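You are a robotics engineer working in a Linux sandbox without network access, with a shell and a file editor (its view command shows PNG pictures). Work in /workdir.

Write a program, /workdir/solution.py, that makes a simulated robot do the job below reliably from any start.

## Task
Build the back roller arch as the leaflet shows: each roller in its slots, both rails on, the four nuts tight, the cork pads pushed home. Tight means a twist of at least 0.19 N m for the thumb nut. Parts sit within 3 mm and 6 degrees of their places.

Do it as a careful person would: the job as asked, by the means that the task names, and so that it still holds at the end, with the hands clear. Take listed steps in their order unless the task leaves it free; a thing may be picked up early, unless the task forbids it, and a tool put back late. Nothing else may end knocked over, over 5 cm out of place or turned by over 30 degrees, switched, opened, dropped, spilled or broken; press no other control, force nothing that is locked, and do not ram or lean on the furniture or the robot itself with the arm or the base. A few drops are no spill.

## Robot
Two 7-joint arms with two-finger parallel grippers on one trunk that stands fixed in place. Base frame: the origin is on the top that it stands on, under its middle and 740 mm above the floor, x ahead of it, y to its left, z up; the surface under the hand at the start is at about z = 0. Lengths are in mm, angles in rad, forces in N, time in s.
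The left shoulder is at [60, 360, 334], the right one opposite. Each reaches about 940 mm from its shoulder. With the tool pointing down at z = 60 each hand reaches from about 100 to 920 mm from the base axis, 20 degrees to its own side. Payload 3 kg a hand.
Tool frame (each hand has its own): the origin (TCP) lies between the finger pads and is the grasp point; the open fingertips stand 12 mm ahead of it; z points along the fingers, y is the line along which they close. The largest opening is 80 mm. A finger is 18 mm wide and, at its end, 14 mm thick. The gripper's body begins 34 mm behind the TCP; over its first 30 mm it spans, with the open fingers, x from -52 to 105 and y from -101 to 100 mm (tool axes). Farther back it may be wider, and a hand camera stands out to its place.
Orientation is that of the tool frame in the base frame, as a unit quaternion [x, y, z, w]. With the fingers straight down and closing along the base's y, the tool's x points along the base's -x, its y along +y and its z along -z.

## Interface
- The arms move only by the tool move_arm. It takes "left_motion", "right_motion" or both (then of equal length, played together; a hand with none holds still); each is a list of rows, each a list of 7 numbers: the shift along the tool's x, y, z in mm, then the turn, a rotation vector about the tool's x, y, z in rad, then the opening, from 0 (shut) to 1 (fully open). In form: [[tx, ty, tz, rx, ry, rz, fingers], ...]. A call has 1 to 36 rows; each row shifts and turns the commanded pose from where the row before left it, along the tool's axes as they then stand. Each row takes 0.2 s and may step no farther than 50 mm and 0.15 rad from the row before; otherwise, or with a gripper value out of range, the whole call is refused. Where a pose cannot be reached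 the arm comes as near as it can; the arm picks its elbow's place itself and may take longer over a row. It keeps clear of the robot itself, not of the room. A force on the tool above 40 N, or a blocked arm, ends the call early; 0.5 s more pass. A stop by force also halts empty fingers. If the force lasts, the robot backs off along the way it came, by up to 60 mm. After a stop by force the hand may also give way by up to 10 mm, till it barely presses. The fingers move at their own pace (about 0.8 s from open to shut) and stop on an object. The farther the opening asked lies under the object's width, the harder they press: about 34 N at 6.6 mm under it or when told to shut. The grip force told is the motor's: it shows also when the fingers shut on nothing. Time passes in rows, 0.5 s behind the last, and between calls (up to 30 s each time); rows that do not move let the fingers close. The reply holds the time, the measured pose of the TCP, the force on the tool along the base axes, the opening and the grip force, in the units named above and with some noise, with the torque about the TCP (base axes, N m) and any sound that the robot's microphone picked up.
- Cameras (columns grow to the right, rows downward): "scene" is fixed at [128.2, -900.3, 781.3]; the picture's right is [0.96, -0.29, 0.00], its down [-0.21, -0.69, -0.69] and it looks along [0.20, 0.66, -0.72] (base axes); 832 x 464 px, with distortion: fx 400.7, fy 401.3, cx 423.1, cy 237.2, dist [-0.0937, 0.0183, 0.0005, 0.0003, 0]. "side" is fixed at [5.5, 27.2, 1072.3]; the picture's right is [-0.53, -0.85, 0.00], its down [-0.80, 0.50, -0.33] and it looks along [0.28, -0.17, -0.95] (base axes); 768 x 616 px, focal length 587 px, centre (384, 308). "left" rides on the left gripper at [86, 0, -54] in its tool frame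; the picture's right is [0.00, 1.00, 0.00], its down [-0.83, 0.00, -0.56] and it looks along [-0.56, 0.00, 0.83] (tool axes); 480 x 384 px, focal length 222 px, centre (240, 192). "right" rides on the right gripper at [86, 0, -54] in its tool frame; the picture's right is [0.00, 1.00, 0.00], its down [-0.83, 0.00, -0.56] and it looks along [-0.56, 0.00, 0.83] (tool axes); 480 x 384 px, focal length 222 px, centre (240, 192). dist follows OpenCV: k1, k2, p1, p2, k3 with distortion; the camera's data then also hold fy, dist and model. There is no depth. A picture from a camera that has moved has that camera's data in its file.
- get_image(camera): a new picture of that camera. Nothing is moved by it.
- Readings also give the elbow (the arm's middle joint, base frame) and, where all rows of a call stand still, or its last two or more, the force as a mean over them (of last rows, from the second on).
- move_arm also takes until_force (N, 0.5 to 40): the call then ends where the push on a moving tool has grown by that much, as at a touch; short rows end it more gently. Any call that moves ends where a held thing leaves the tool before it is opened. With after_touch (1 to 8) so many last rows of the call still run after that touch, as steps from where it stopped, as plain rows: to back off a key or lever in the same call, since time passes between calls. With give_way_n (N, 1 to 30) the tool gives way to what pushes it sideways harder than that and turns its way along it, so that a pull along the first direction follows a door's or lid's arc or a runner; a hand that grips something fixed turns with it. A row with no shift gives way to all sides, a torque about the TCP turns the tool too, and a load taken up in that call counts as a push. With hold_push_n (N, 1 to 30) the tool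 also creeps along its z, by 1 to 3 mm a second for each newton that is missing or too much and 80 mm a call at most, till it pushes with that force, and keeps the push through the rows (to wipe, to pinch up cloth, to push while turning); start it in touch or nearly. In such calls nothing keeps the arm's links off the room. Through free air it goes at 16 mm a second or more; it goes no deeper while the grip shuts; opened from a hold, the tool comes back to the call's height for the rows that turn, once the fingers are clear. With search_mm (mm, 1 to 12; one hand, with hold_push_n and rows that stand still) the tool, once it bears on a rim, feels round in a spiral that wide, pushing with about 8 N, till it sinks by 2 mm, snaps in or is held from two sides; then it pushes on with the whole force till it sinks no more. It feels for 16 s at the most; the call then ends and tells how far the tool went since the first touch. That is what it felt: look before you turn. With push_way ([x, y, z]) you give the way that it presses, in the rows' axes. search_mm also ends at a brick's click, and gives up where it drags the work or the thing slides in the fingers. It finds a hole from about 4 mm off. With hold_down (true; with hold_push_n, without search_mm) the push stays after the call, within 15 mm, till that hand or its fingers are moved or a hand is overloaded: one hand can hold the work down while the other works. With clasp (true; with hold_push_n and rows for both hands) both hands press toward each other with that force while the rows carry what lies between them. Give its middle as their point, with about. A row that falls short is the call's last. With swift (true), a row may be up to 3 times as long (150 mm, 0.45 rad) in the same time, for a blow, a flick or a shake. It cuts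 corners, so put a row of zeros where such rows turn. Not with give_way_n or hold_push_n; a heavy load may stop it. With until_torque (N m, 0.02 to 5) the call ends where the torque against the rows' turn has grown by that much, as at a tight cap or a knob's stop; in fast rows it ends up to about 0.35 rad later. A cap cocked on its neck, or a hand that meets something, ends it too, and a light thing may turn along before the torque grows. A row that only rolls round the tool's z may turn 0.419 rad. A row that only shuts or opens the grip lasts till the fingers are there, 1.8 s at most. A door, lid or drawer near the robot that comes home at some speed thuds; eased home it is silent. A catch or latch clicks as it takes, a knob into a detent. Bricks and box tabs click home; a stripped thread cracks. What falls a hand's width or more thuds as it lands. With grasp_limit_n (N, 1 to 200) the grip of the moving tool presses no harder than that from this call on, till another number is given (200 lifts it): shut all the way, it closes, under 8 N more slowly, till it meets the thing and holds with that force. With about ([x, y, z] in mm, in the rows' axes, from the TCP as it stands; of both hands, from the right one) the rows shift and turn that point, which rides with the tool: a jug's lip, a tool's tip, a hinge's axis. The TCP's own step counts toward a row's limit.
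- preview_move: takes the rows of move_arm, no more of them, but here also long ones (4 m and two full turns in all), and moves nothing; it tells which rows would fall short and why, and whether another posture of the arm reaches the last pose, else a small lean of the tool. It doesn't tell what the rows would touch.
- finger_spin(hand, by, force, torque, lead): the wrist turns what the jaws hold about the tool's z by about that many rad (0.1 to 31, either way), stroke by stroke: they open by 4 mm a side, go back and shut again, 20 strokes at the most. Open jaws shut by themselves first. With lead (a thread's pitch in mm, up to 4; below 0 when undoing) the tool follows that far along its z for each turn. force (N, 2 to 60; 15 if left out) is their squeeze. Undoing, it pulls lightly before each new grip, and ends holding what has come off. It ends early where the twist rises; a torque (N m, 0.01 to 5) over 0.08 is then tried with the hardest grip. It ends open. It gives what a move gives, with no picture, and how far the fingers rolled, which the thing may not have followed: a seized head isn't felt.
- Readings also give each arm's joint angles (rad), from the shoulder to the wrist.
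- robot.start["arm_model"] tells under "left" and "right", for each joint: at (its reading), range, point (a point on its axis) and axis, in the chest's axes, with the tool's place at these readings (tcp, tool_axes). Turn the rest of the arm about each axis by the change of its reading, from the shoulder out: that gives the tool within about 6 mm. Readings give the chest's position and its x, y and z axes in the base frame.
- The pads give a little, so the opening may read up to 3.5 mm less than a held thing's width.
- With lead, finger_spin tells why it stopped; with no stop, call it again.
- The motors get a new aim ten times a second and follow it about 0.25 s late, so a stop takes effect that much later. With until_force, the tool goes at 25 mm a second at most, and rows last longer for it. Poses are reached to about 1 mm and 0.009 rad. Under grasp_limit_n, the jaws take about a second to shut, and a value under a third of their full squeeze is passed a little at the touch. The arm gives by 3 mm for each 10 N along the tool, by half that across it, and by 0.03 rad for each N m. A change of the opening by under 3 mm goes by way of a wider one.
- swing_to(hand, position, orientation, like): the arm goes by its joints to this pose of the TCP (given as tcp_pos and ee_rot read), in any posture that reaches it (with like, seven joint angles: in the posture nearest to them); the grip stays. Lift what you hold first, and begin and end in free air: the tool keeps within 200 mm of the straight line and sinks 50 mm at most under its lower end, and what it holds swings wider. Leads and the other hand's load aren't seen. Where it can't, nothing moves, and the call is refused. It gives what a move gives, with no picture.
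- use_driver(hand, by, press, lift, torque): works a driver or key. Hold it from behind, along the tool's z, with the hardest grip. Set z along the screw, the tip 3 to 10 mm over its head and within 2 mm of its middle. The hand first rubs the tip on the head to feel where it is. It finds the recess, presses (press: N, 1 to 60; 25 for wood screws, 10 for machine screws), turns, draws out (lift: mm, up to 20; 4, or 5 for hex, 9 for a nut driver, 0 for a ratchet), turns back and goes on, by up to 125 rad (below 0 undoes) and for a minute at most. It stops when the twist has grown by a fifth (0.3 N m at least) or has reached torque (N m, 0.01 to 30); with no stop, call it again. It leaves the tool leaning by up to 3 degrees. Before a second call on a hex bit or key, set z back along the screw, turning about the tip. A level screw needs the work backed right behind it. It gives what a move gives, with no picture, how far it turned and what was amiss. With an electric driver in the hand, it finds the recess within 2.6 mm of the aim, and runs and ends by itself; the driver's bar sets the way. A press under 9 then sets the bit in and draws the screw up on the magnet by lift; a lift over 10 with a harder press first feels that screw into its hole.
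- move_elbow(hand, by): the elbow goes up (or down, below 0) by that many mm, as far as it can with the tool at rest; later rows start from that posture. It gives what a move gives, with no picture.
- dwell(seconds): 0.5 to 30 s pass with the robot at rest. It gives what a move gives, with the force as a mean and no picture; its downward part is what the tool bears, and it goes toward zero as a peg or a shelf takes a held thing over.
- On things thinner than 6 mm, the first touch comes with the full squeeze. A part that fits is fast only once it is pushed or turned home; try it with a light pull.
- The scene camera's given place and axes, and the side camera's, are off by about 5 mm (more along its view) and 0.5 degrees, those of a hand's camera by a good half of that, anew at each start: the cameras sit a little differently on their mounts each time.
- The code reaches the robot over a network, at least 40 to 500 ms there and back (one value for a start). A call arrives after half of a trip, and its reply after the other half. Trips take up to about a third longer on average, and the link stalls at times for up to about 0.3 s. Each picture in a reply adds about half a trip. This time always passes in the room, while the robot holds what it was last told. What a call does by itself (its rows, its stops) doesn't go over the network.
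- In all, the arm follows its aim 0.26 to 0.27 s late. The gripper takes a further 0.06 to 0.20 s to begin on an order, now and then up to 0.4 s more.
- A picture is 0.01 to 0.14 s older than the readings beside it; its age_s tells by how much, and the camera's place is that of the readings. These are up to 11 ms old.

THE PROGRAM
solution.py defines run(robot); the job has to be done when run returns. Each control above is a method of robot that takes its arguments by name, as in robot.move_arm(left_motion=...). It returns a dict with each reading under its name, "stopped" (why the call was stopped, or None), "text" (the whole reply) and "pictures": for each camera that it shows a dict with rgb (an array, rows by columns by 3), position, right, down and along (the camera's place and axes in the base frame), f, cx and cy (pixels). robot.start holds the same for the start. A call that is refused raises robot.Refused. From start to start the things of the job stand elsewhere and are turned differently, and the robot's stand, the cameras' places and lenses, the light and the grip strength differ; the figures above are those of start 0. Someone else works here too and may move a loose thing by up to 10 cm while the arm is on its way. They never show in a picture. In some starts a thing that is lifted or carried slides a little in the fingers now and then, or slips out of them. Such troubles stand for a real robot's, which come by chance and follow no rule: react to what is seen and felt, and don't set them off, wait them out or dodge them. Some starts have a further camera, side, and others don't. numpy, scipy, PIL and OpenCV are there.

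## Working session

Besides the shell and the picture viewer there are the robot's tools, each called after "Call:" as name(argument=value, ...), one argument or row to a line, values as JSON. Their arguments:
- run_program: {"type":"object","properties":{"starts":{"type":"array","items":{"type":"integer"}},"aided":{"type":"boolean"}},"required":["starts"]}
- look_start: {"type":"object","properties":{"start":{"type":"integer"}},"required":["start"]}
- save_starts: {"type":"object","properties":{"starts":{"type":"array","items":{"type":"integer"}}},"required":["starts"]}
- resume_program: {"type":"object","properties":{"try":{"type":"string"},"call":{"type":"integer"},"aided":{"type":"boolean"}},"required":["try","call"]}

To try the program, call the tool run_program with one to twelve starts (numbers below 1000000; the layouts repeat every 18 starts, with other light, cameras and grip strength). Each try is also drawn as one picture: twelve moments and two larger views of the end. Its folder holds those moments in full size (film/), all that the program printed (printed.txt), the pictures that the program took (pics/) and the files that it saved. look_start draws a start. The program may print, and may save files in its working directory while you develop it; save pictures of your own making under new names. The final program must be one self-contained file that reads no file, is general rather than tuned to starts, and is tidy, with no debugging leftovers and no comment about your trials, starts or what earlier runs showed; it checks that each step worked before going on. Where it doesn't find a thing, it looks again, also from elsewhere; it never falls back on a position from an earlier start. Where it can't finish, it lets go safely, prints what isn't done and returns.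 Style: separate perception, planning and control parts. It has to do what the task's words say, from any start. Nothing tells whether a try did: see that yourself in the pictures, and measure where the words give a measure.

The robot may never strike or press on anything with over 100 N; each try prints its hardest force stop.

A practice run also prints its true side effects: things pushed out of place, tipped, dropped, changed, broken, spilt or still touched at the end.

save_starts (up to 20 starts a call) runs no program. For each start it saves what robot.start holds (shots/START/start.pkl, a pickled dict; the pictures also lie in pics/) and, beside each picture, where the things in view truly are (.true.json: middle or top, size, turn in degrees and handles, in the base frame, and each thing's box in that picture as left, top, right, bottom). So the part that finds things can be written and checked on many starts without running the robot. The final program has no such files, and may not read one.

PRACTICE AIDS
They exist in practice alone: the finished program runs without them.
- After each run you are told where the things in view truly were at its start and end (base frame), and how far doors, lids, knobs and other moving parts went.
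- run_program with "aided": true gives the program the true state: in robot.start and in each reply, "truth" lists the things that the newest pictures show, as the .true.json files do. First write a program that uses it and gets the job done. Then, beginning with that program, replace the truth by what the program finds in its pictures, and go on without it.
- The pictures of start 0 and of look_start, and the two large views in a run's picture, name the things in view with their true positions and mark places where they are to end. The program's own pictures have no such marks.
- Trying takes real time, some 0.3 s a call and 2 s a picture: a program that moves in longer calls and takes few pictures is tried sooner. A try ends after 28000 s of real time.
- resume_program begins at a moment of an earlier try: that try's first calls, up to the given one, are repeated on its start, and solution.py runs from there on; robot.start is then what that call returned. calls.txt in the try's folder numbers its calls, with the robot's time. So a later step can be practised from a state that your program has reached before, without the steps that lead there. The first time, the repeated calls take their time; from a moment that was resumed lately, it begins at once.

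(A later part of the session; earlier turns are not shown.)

View /workdir/tmp/m.png

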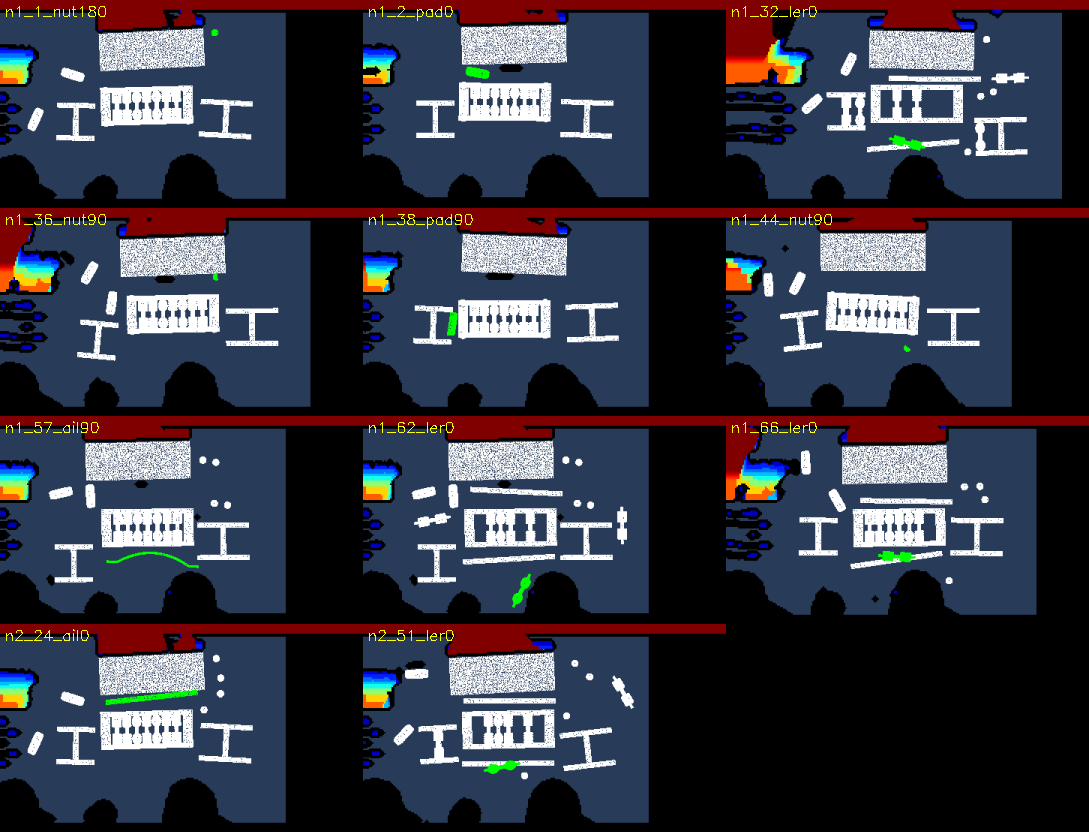

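```bash
cd /workdir && ls && wc -l src/* && cat build.sh && cat dev/all.sh dev/lab.sh dev/droplab.py && ls runs 2>/dev/null | tail -5
```

```text
__pycache__
build.sh
dev
pics
runs
shots
solution.py
src
start0
tmp
    26 src/00_head.py
   186 src/10_geometry.py
   165 src/20_parts.py
   121 src/30_robot.py
   657 src/40_perception.py
   219 src/50_planning.py
   502 src/55_grips.py
   239 src/60_control.py
   348 src/70_skills.py
   155 src/80_job.py
  2618 total
#!/bin/bash
# usage: build.sh [final | extra files...]
cd /workdir
if [ "$1" = final ]; then cat src/*.py | grep -v '# dev$' | sed 's/Refused as refusal:/Refused:/' > solution.py
else cat src/*.py "$@" dev/trace.py > solution.py; fi
python3 -m py_compile solution.py && wc -l solution.py; rm -rf __pycache__
#!/bin/bash
cd /workdir/dev; (python3 $1 0 1 2 3 4 5 6 7 8 > /tmp/a.txt 2>&1 &  python3 $1 9 10 11 12 13 14 15 16 17 > /tmp/b.txt 2>&1; wait); cat /tmp/a.txt /tmp/b.txt
#!/bin/bash
# lab.sh "skip tuple" "drops dict"
cd /workdir; sed "s/SKIPKINDS/$1/; s/DROPCOUNTS/$2/" dev/droplab.py > tmp/lab.py; ./build.sh tmp/lab.py

# ---- practice only: lets go of carried parts on purpose ----
_SKIP = SKIPKINDS
_DROPS = DROPCOUNTS
for _k in _SKIP: del STEPS[_k]
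_rng = [None]
_travel = Rig.travel
def _dropping_travel(self, side, tool, joints):
    if _rng[0] is None: _rng[0] = np.random.default_rng(int(abs(self.link.robot.start['left_tcp_pos'][0]) * 10 + abs(self.link.robot.start['left_force'][0]) * 10))
    rng, hand = _rng[0], self.hands[side]
    if self.load and self.load.side == side and _DROPS.get(self.load.body.kind, 0) > 0 and self.load.in_hand[2, 2] < -0.95 and hand.tool[2, 3] < 130 and rng.random() < 0.8:
        path = route(self.planner(side), joints, hand.gap, self.bulk(side), self.random)
        if path:
            _DROPS[self.load.body.kind] -= 1
            nodes = [hand.joints] + path; u = rng.random() * min(len(path), 2) * (rng.random() < 0.8)
            for q in path[:int(u)] + [nodes[int(u)] + (u % 1) * (nodes[int(u) + 1] - nodes[int(u)])]:
                hand.swing(self.arms[side].tool(q), q)
            if self.load.body.kind in (PAD, RAIL, NUT) and hand.tool[2, 3] > 50:
                t = shift(z=max(0, 130 - hand.tool[2, 3])) @ hand.aim @ turn(x=rng.choice([-1, 1]) * rng.uniform(20, 50))
                P = self.planner(side)
                if P.obstacles.hand_gap(t, 40) > 20 and P.posture(t, within=1.0): hand.move(t)
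            note('FORCED DROP', self.load.body.kind.name, hand.tool)
            hand.open_to(75); hand.rest(3); hand.open_to(0)
            self.check_load()
    return _travel(self, side, tool, joints)
Rig.travel = _dropping_travel
026_start90
026_start91
026_start94
027_start100
027_start101
```

```bash
cd /workdir && cat src/80_job.py src/70_skills.py
```

```text
# ======================================================================================
# The job: the steps in their order
# ======================================================================================

STATIONS = {'left': [(340, 480), (380, 240), (380, 0), (150, 0)],
            'right': [(150, -680), (380, -740), (380, -490), (380, -240)]}
MOST_SETBACKS, MOST_MOVES = 12, 30


class Job:
    """Surveys the table, then fills seat after seat in the leaflet's order, planning anew after each move."""

    def __init__(self, robot):
        self.scene = Scene()
        self.rig = Rig(robot, self.scene)
        self.fitter = Fitter(self.rig)
        self.in_doubt = False

    def draw_back(self):
        """Takes both hands up and away from whatever may stand at the back of the table."""
        for hand in self.rig.hands.values():
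            x, y, z = hand.tool[:3, 3]
            hand.move(pose((min(x, 400), y, max(z, 350)), hand.tool[:3, :3]))

    def sweep_table(self, offset=(0, 0), distance=400):
        views = []
        for side, spots in STATIONS.items():
            self.rig.make_room(side)
            for spot in np.add(spots, offset):
                views += self.rig.look(side, (*spot, 0), distance, slants=(0, 10))
        return views

    def survey(self):
        """Finds the frame, calibrates the cameras on it, and then maps all else."""
        scene, views = self.scene, self.sweep_table()
        if not scene.spot_frame(views):
            views += self.sweep_table((-50, 90), 340)
            if not scene.spot_frame(views):
                raise Setback('the frame was not found')
        for side in SIDES[::-1]:
            self.rig.make_room(side)
            own = []
            for distance in (300, 230, 230):
                own += self.rig.look(side, scene.frame.middle, distance, own, slants=(15, 30))
            views += own
        calibrate(scene.frame, views, [])
        scene.map_all(views)

    def find(self, kind, views, area=WHOLE_TABLE):
        """Searches the views for a missing thing; True if it is found. A part is then looked at from close by."""
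        missing = self.scene.missing(kind)
        if views and kind not in STEPS:
            self.scene.add_upright(kind, views, area)
        elif views:
            for spot in self.scene.traces(kind, views, area):
                close = self.rig.look_around(spot, 3 * [150 + kind.radius], slants=(25, 45))
                if self.scene.add_stray(kind, close + nearest_views(views, spot, 2), spot):
                    break
        return self.scene.missing(kind) < missing

    def search_lost(self):
        """Looks for each lost thing around its last place."""
        while self.scene.lost:
            body, views = self.scene.lost.pop(), []
            spot = body.middle * (1, 1, 0)
            for distances in ((260, 260), (340, 340)) if self.scene.missing(body.kind) else ():
                views = self.rig.look_around(spot, distances, views)
                if self.find(body.kind, views, area_around(spot, 200 + body.kind.radius)):
                    break
            else:
                self.in_doubt |= self.scene.missing(body.kind) > 0

    def look_again(self):
        """Goes over the whole table once more, from other viewpoints, for all that may have moved."""
        scene = self.scene
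        views = self.sweep_table(self.rig.random.uniform(-90, 90, 2), 340)
        if not scene.remeasure(scene.frame, views):
            scene.find_frame_again(views)
        for body in scene.others(scene.frame):
            near = nearest_views(views, body.middle)
            if body.seat is None and near and not scene.remeasure(body, near):
                scene.lose(body)
            elif body.seat is None and any(other.kind is body.kind and overlap(body, other) for other in scene.others(body)):
                scene.lose(body)
        for kind in scene.COUNTS:
            while scene.missing(kind) and self.find(kind, views):
                pass
        self.search_lost()
        self.in_doubt = False

    def next_move(self):
        """Brings the scene up to date and plans one move towards the next part's seat."""
        scene, arms, failures = self.scene, self.rig.arms, self.fitter.failures
        if self.rig.load:
            return plan_onward(scene, arms, failures, self.rig.load)
        self.search_lost()
        kind = scene.next_kind()
        if self.in_doubt or not scene.loose(kind):
            self.look_again()
        if not scene.loose(kind):
            raise Setback(f'a {kind.name} was not found')
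        return plan_move(scene, arms, failures, kind)

    def advance(self):
        """Makes one move."""
        if not self.scene.room:
            self.draw_back()
            self.survey()
        plan = self.next_move()
        note_plan(self, plan)  # dev
        if plan:
            self.fitter.carry_out(plan)
        elif self.rig.load:
            self.scene.lose(self.rig.load.body)
            self.fitter.give_up_load()
        else:
            self.in_doubt = True
            raise Setback(f'no way was found to fetch a {self.scene.next_kind().name}')

    def open_seats(self):
        return {kind: len(seats) for kind in STEPS if (seats := self.scene.free_seats(kind))}

    def fill_seat(self):
        """Makes moves until one more part is built in; False if that seems hopeless."""
        before, setbacks = self.open_seats(), 0
        for _ in range(MOST_MOVES):
            try:
                self.advance()
            except Setback as setback:
                note('SETBACK', setback)  # dev
                print(f'Setback: {setback}.')
                setbacks += 1
                self.in_doubt |= isinstance(setback, Bump) or setbacks % 4 == 0
            if self.open_seats() != before or setbacks == MOST_SETBACKS:
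                break
        return self.open_seats() != before

    def finish(self):
        """Empties the hands and takes them clear."""
        if self.rig.load:
            self.fitter.give_up_load()
        for side in 2 * SIDES:
            with suppress(Setback):
                self.rig.park(side)


def run(robot):
    job = Job(robot)
    while job.open_seats() and job.fill_seat():
        pass
    job.finish()
    left = [f'{count} x {kind.name}' for kind, count in job.open_seats().items()]
    print('Not done: ' + ', '.join(left) + '.' if left else 'The arch is built.')


# ======================================================================================
# The job: single moves with a part
# ======================================================================================

SLIDES = [np.array((x, 0, z, 0, 0, 0)) for x in both_ways(5, 11) for z in (0, 6)]
SAGS = [np.array((0, 0, z, 0, pitch, 0)) for z in (0, 6) for pitch in both_ways(0, 6, 13, 22)]
PROBES = [(0, 0), (0, 0), (1.2, 0), (-1.2, 0), (0, 1.2), (0, -1.2), (2.2, 0), (-2.2, 0), (0, 2.2), (0, -2.2)]
SNUG, TIGHT, MOST_TURNING = 0.15, 0.2, 80.0


class Fitter:
    """Carries out planned moves and checks each. One that fails raises a Setback, with the hand in free air."""

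    def __init__(self, rig):
        self.rig, self.scene, self.failures = rig, rig.scene, {side: [] for side in SIDES}

    def planner(self, body, seats=()):
        return PartPlanner(self.scene, self.rig.arms, self.failures, body, seats)

    def fail(self, reach, reason):
        self.failures[reach.side].append(reach.tool)
        raise Setback(reason)

    def go(self, reach, tool, joints):
        """Makes room for a reach and travels to one of its ends."""
        self.rig.make_room(reach.side)
        try:
            arrived = self.rig.travel(reach.side, tool, joints)
        except Bump:
            self.failures[reach.side] += 2 * [reach.tool]
            raise
        if not arrived:
            self.fail(reach, 'an arm found no way')

    def sight(self, side, body):
        """Measures a lying part from close by. Gives the correction of its pose."""
        before, view = body.pose, self.rig.view(side)
        if body in self.scene.bodies and not self.scene.remeasure(body, [view]):
            self.scene.lose(body)
        if self.scene.lost or difference(before, body.pose)[0] > 5:
            raise Setback('something has been moved')
        if body.kind is NUT:
            body.pose = pose(body.pose[:3, 3], before[:3, :3])
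        return body.pose @ inverse(before)

    def shove(self, plan):
        """Slides a part along the table: pushed by the shut fingertips, or pinched at one end."""
        hand, body = self.rig.hands[plan.start.side], plan.body
        hand.open_to(plan.opening)
        self.go(plan.start, raised(plan.start.tool), plan.start.raised)
        correction = self.sight(hand.side, body)
        start = correction @ plan.start.tool
        way = correction[:3, :3] @ (plan.way + RUN_UP * unit(plan.way))
        done = hand.move(raised(start)) and hand.creep(start)
        if done:
            hand.open_to(0)
            done = hand.creep(shift(*way) @ start, force=16)
            hand.open_to(plan.opening)
        gone = max(0, dot(hand.tool[:3, 3] - start[:3, 3], unit(way)) - RUN_UP)
        body.pose = shift(*gone * unit(way)) @ body.pose
        hand.move(shift(*-min(gone, 3) * unit(way)) @ hand.aim)
        hand.move(raised(hand.aim), step=15)
        self.scene.lose(body)
        if not done and gone < 20:
            self.fail(plan.start, f'a {body.kind.name} could not be slid along')

    def pick(self, body, reach):
        """Grips a lying part and lifts it."""
        hand, handling = self.rig.hands[reach.side], HANDLING[body.kind]
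        hand.open_to(handling.opening)
        self.go(reach, backed(reach.tool), reach.backed)
        tool = self.sight(hand.side, body) @ reach.tool
        there = (hand.move(backed(tool, 25), step=10) and hand.creep(backed(tool, 0), force=4)
                 and hand.creep(tool, force=4, speed=20))
        if there:
            hand.open_to(0)
        if not there or abs(hand.gap - grip_width(body.kind, inverse(tool) @ body.pose)) > 3:
            hand.withdraw(handling.opening)
            self.scene.lose(body)
            self.fail(reach, f'a {body.kind.name} could not be gripped')
        self.rig.take(hand.side, body, hand.tool)
        lifted = hand.creep(raised(tool), force=5 if body.kind is NUT else 12)
        hand.rest(1 if lifted else 4)
        self.rig.check_load()
        if not lifted:
            hand.creep(tool)
            self.let_go(handling.opening)
            self.scene.lose(body)
            self.fail(reach, f'a {body.kind.name} could not be lifted')

    def let_go(self, opening):
        hand, self.rig.load = self.rig.hands[self.rig.load.side], None
        hand.withdraw(opening)

    def measure_load(self, views):
        """Measures how the part lies in the fingers, since it may have slid or turned."""
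        side, body, in_hand = self.rig.load
        tool = next(view.tool for view in views if view.camera is self.scene.cameras[side])
        leeway, nudges = {NUT: (NUT_IN_HAND, SAGS), RAIL: (RAIL_IN_HAND, SAGS)}.get(body.kind, (IN_HAND, SAGS + SLIDES))
        if body.kind is RAIL and len(views) > 1:
            flat_on_pads = np.eye(6)[3] * (45 - (np.degrees(np.arctan2(in_hand[2, 1], in_hand[1, 1])) + 45) % 90)
            leeway, nudges = RAIL_WATCHED, SAGS + SLIDES + [flat_on_pads]
        if self.scene.remeasure(body, views, leeway, tool, nudges):
            # A nut's height is known better from the table that it lay on, unless it has clearly slid.
            if body.kind is not NUT or difference(tool @ in_hand, body.pose)[0] > 1.8:
                self.rig.take(side, body, tool)

    def tool_for(self, place, like):
        """The tool pose that brings the carried part to a place, as much like a given one as the part allows."""
        _, body, in_hand = self.rig.load
        turns = [flip.pose for flip in FLIPS]
        if body.kind.spin_axis is not None:
            turns = [flip @ turn(*spin * np.eye(3)[body.kind.spin_axis]) for flip in turns for spin in range(360)]
        return max((place @ twist @ inverse(in_hand) for twist in turns),
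                   key=lambda tool: np.trace(tool[:3, :3].T @ like[:3, :3]))

    def lay_down(self, reach, place):
        """Sets the carried part down on the table."""
        hand, body = self.rig.hands[reach.side], self.rig.load.body
        self.go(reach, raised(reach.tool), reach.raised)
        self.measure_load([self.rig.view(hand.side)])
        tool = self.tool_for(place, reach.tool)
        if hand.move(shift(z=40) @ tool, step=20) and hand.creep(shift(z=6) @ tool, force=4):
            hand.creep(shift(z=-2) @ tool, force=3, speed=8)
        self.rig.check_load()
        if body.pose[2, 3] > place[2, 3] + 4:
            hand.move(raised(tool), step=15)
            self.fail(reach, f'a {body.kind.name} could not be set down')
        self.let_go(HANDLING[body.kind].opening)
        body.pose = place

    def hand_over(self, plan):
        """Passes the carried part to the other hand."""
        giver, taker, body = self.rig.hands[plan.give.side], self.rig.hands[plan.take.side], plan.body
        opening, away = HANDLING[body.kind].opening + 8, shift(z=-STAND_OFF)
        self.go(plan.give, plan.give.tool, plan.give.joints)
        taker.open_to(opening)
        if not self.rig.travel(taker.side, plan.take.tool @ away, plan.take.backed):
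            self.fail(plan.take, 'an arm found no way')
        self.measure_load(self.rig.glance(body.middle))
        tool = body.pose @ inverse(plan.place) @ plan.take.tool
        there = taker.move(tool @ shift(z=-45), step=10) and taker.creep(tool, force=4, speed=20)
        if there:
            taker.open_to(0)
        taken = there and abs(taker.gap - HANDLING[body.kind].width) < 3
        if taken:
            self.rig.take(taker.side, body, tool)
        emptied = giver if taken else taker
        emptied.open_to(opening)
        emptied.move(emptied.aim @ away, step=10)
        self.rig.check_load()
        if not taken:
            self.fail(plan.take, f'a {body.kind.name} could not be handed over')

    def watch_rail(self, side):
        """Views of the carried rail's nearer end by the other hand, since the fingers hide it from their own."""
        rail, watcher, views = self.rig.load.body, OTHER[side], []
        ends = apply(rail.pose, [(x, 0, 0) for x in both_ways(STUD_X - 10)])
        end = min(ends, key=lambda point: length(point - self.rig.arms[watcher].shoulder))
        for distance in (170, 190, 260, 330):
            if len(views) < 2:
                views += self.rig.look(watcher, end, distance, views, slants=(30, 45, 60))
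        return views

    def is_as_planned(self, reach, seat):
        """Whether the frame and the part in the fingers are still about as they were when a reach was planned."""
        place = shift(z=HANDLING[self.rig.load.body.kind].drop) @ self.scene.frame.pose @ seat
        return np.all(np.less(difference(self.tool_for(place, reach.tool), reach.tool), (8, 5)))

    def aim_at_seat(self, reach, seat):
        """Measures the frame and the part over it. Gives the tool pose that has the part on its seat."""
        views = self.watch_rail(reach.side) if self.rig.load.body.kind is RAIL else []
        views.append(self.rig.view(reach.side))
        self.measure_load(views)
        self.scene.remeasure(self.scene.frame, views)
        return self.tool_for(self.scene.frame.pose @ seat, reach.tool)

    def come_to_seat(self, reach, seat):
        """Brings the carried part over its seat and checks that all is still as planned."""
        hand, frame, high = self.rig.hands[reach.side], self.scene.frame, raised(raised(reach.tool))
        posture = self.rig.planner(hand.side).posture(high, reach.raised, within=0.7, pull=3)
        self.go(reach, *((high, posture[0]) if posture and posture[1] < 5 else (raised(reach.tool), reach.raised)))
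        view = self.rig.view(hand.side)
        self.measure_load([view])
        if not (self.scene.remeasure(frame, [view])
                or self.scene.find_frame_again(self.rig.look_around(frame.middle, (330, 330)))):
            raise Setback('the frame is not where it was')
        if not self.is_as_planned(reach, seat) or difference(view.tool, hand.tool)[0] > 5:
            raise Setback('the frame or the part in the fingers has shifted')

    def is_caught(self, seat):
        """Whether the lowered part has gone far enough in; a rail, which can tip, has to be looked at for that."""
        body, place = self.rig.load.body, self.scene.frame.pose @ seat
        if body.kind is RAIL and body.pose[2, 3] - place[2, 3] < HANDLING[RAIL].caught:
            self.measure_load(self.rig.glance(body.middle))
        ends = [(x, 0, 0) for x in both_ways(STUD_X if body.kind is RAIL else 0)]
        heights = (apply(body.pose, ends) - apply(place, ends))[:, 2]
        note('  lowered', heights, self.rig.hands[self.rig.load.side].stopped)  # dev
        return heights.mean() < HANDLING[body.kind].caught and heights.max() < HANDLING[body.kind].caught + 1.5

    def lower_onto_seat(self, reach, seat):
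        """Lowers the carried part into its slots or onto its studs or pegs, feeling for them if need be."""
        hand, body = self.rig.hands[reach.side], self.rig.load.body
        handling, home = HANDLING[body.kind], self.tool_for(self.scene.frame.pose @ seat, reach.tool)
        hand.move(shift(z=handling.clear + 10) @ home, step=20)
        for count, probe in enumerate(PROBES):
            if count in (0, 1, 6) or body.kind is RAIL:
                home = self.aim_at_seat(reach, seat)
            goal = shift(*(self.scene.frame.pose @ seat)[:3, :2] @ probe) @ home
            if not self.is_as_planned(reach, seat) or not hand.move(shift(z=handling.clear) @ goal, step=10):
                break
            hand.creep(shift(z=handling.drop - 0.5) @ goal, force=8, speed=10)
            self.rig.check_load()
            if self.is_caught(seat):
                return
            hand.creep(shift(z=handling.clear + 6) @ goal, force=12)
        hand.move(raised(hand.aim), step=15)
        self.fail(reach, f'a {body.kind.name} would not go onto its seat')

    def regrip_nut(self, hand, first):
        """Opens the fingers, rolls back to the pose at which a stroke begins and shuts them; True if on the nut."""
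        hand.open_to(HANDLING[NUT].release)
        rolled = (heading(inverse(first) @ hand.aim) + 60) % 360 - 60
        hand.play(hand.rows_to(shift(z=4) @ first @ turn(z=rolled)) + hand.roll_rows(-np.radians(rolled))
                  + hand.rows_to(first))
        hand.open_to(0)
        return abs(hand.gap - HANDLING[NUT].width) < 3

    def screw(self, hand, stud):
        """Runs the nut between the fingers down its stud and tightens it; True if the twist showed it tight."""
        back, on = self.rig.planner(hand.side).free_roll(hand.joints, 0)
        back, self.rig.load = max(back, min(on, 2) - 4), None
        stroke = np.clip(on - back, 0.4, 4)
        first = shift(*stud[:2, 3], SCREWING_HEIGHT) @ turn(z=heading(hand.aim @ DOWN) - np.degrees(back)) @ DOWN
        snug, turned = False, 0.0
        while not snug and turned < MOST_TURNING and self.regrip_nut(hand, first):
            snug, turned = hand.roll_until(stroke, SNUG, step=0.26), turned + stroke
        tight = snug and any(self.regrip_nut(hand, first) and hand.roll_until(min(stroke, 1.4), TIGHT, step=step)
                             for step in (0.04, 0.08, 0.2, 0.401))
        # A stop lets the hand spring back a little, so the last stroke runs on until the fingers slip.
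        if snug and self.regrip_nut(hand, first):
            hand.play(hand.roll_rows(min(stroke, 1.2), step=0.401))
        note('  screwed', turned, (back, on), snug, tight, hand.read('gripper_force'))  # dev
        hand.withdraw(HANDLING[NUT].release)
        return tight

    def screw_again(self, reach, stud):
        """Goes back to a nut that is on its stud but not yet down or tight."""
        hand = self.rig.hands[reach.side]
        hand.open_to(HANDLING[NUT].release)
        self.go(reach, backed(reach.tool), reach.backed)
        if hand.creep(reach.tool):
            return self.screw(hand, stud)
        hand.withdraw(HANDLING[NUT].release)
        return False

    def press_home(self, body, seat):
        """Presses a part down with the shut fingertips. Gives how high it then stands over its seat."""
        place = self.scene.frame.pose @ seat
        outwards = 4 * np.sign(seat[1, 3]) if body.kind is RAIL else 0
        reach = self.planner(body).press(place @ shift(0, outwards, body.kind.corners[:, 2].max()))
        if not reach:
            return np.inf
        hand = self.rig.hands[reach.side]
        hand.open_to(0)
        self.go(reach, raised(reach.tool), reach.raised)
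        if hand.move(shift(z=25) @ reach.tool, step=15) and hand.creep(shift(z=9) @ reach.tool):
            hand.creep(shift(z=-12) @ reach.tool, force=26 if body.kind is PAD else 10, speed=8)
        height = hand.tool[2, 3] - reach.tool[2, 3]
        note('  pressed', height, hand.read('force'))  # dev
        hand.move(raised(reach.tool), step=15)
        return height

    def offset(self, body, seat):
        """How far in mm and degrees a part is off a seat."""
        place, axis = self.scene.frame.pose @ seat, body.kind.spin_axis
        if axis is not None:
            return difference(place, body.pose)[0], angle(place[:3, axis], body.pose[:3, axis])
        ends = [(x, 0, 0) for x in both_ways(0.8 * body.kind.radius)]
        return length(apply(body.pose, ends) - apply(place, ends)).max(), difference(place, body.pose)[1]

    def seat_error(self, body, seat, views):
        """How far the views show a part to be off a seat."""
        place = self.scene.frame.pose @ seat
        body.pose, body.seat = place, None
        seen = self.scene.remeasure(body, views, ON_SEAT, place, [np.eye(6)[2] * z for z in (5, 10, 17)])
        return self.offset(body, seat) if seen else (np.inf, np.inf)

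    def confirm(self, body, seat):
        """Whether a part is seen on its seat. It is lost if it isn't seen near there at all."""
        for again in (False, True):
            middle = apply(self.scene.frame.pose @ seat, body.kind.middle)
            views = self.rig.look_around(middle, (200, 200, 240), slants=(30, 45)) if again else self.rig.glance(middle)
            self.scene.remeasure(self.scene.frame, views)
            error = self.seat_error(body, seat, views)
            note('  seat error', error)  # dev
            if np.all(np.less(error, (2.5, 4) if again else (1.8, 3))):
                return True
        if np.isinf(error[0]):
            self.scene.lose(body)
        return False

    def build_in(self, reach, seat):
        """Fits the carried part to its seat."""
        body, fast = self.rig.load.body, True
        self.come_to_seat(reach, seat)
        self.lower_onto_seat(reach, seat)
        if body.kind is NUT:
            fast = self.screw(self.rig.hands[reach.side], self.scene.frame.pose @ seat)
        else:
            self.let_go(HANDLING[body.kind].release)
        body.pose = self.scene.frame.pose @ seat
        for attempt in range(1 if body.kind in ROLLERS else 3):
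            if body.kind is PAD or (attempt and body.kind is RAIL):
                self.press_home(body, seat)
            elif attempt:
                fast = self.screw_again(reach, self.scene.frame.pose @ seat)
            if self.confirm(body, seat) and (fast or attempt == 2):
                body.pose, body.seat = self.scene.frame.pose @ seat, seat
                if not fast:
                    print('A thumb nut is down, but its twist could not be shown to be enough.')
                return
            if body not in self.scene.bodies or self.offset(body, seat)[1] > (6 if body.kind is NUT else 2.5):
                break
        self.fail(reach, f'a {body.kind.name} does not sit right')

    def transfer(self, plan):
        """Picks a part up, puts it somewhere, or both. One that is laid down after a mishap is looked at anew."""
        if plan.pick:
            self.pick(plan.body, plan.pick)
        if plan.seat is not None:
            self.build_in(plan.put, plan.seat)
        elif plan.put:
            self.lay_down(plan.put, plan.place)
            if not plan.pick:
                self.scene.lose(plan.body)

    def carry_out(self, plan):
        {Transfer: self.transfer, Shove: self.shove, Handover: self.hand_over}[type(plan)](plan)

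    def give_up_load(self):
        """Lowers a part that is still in hand until something bears it, and lets it go."""
        side, body, _ = self.rig.load
        hand = self.rig.hands[side]
        hand.creep(shift(z=-body.cloud[:, 2].min() - 2) @ hand.aim, force=3, speed=20)
        self.let_go(HANDLING[body.kind].opening)
```

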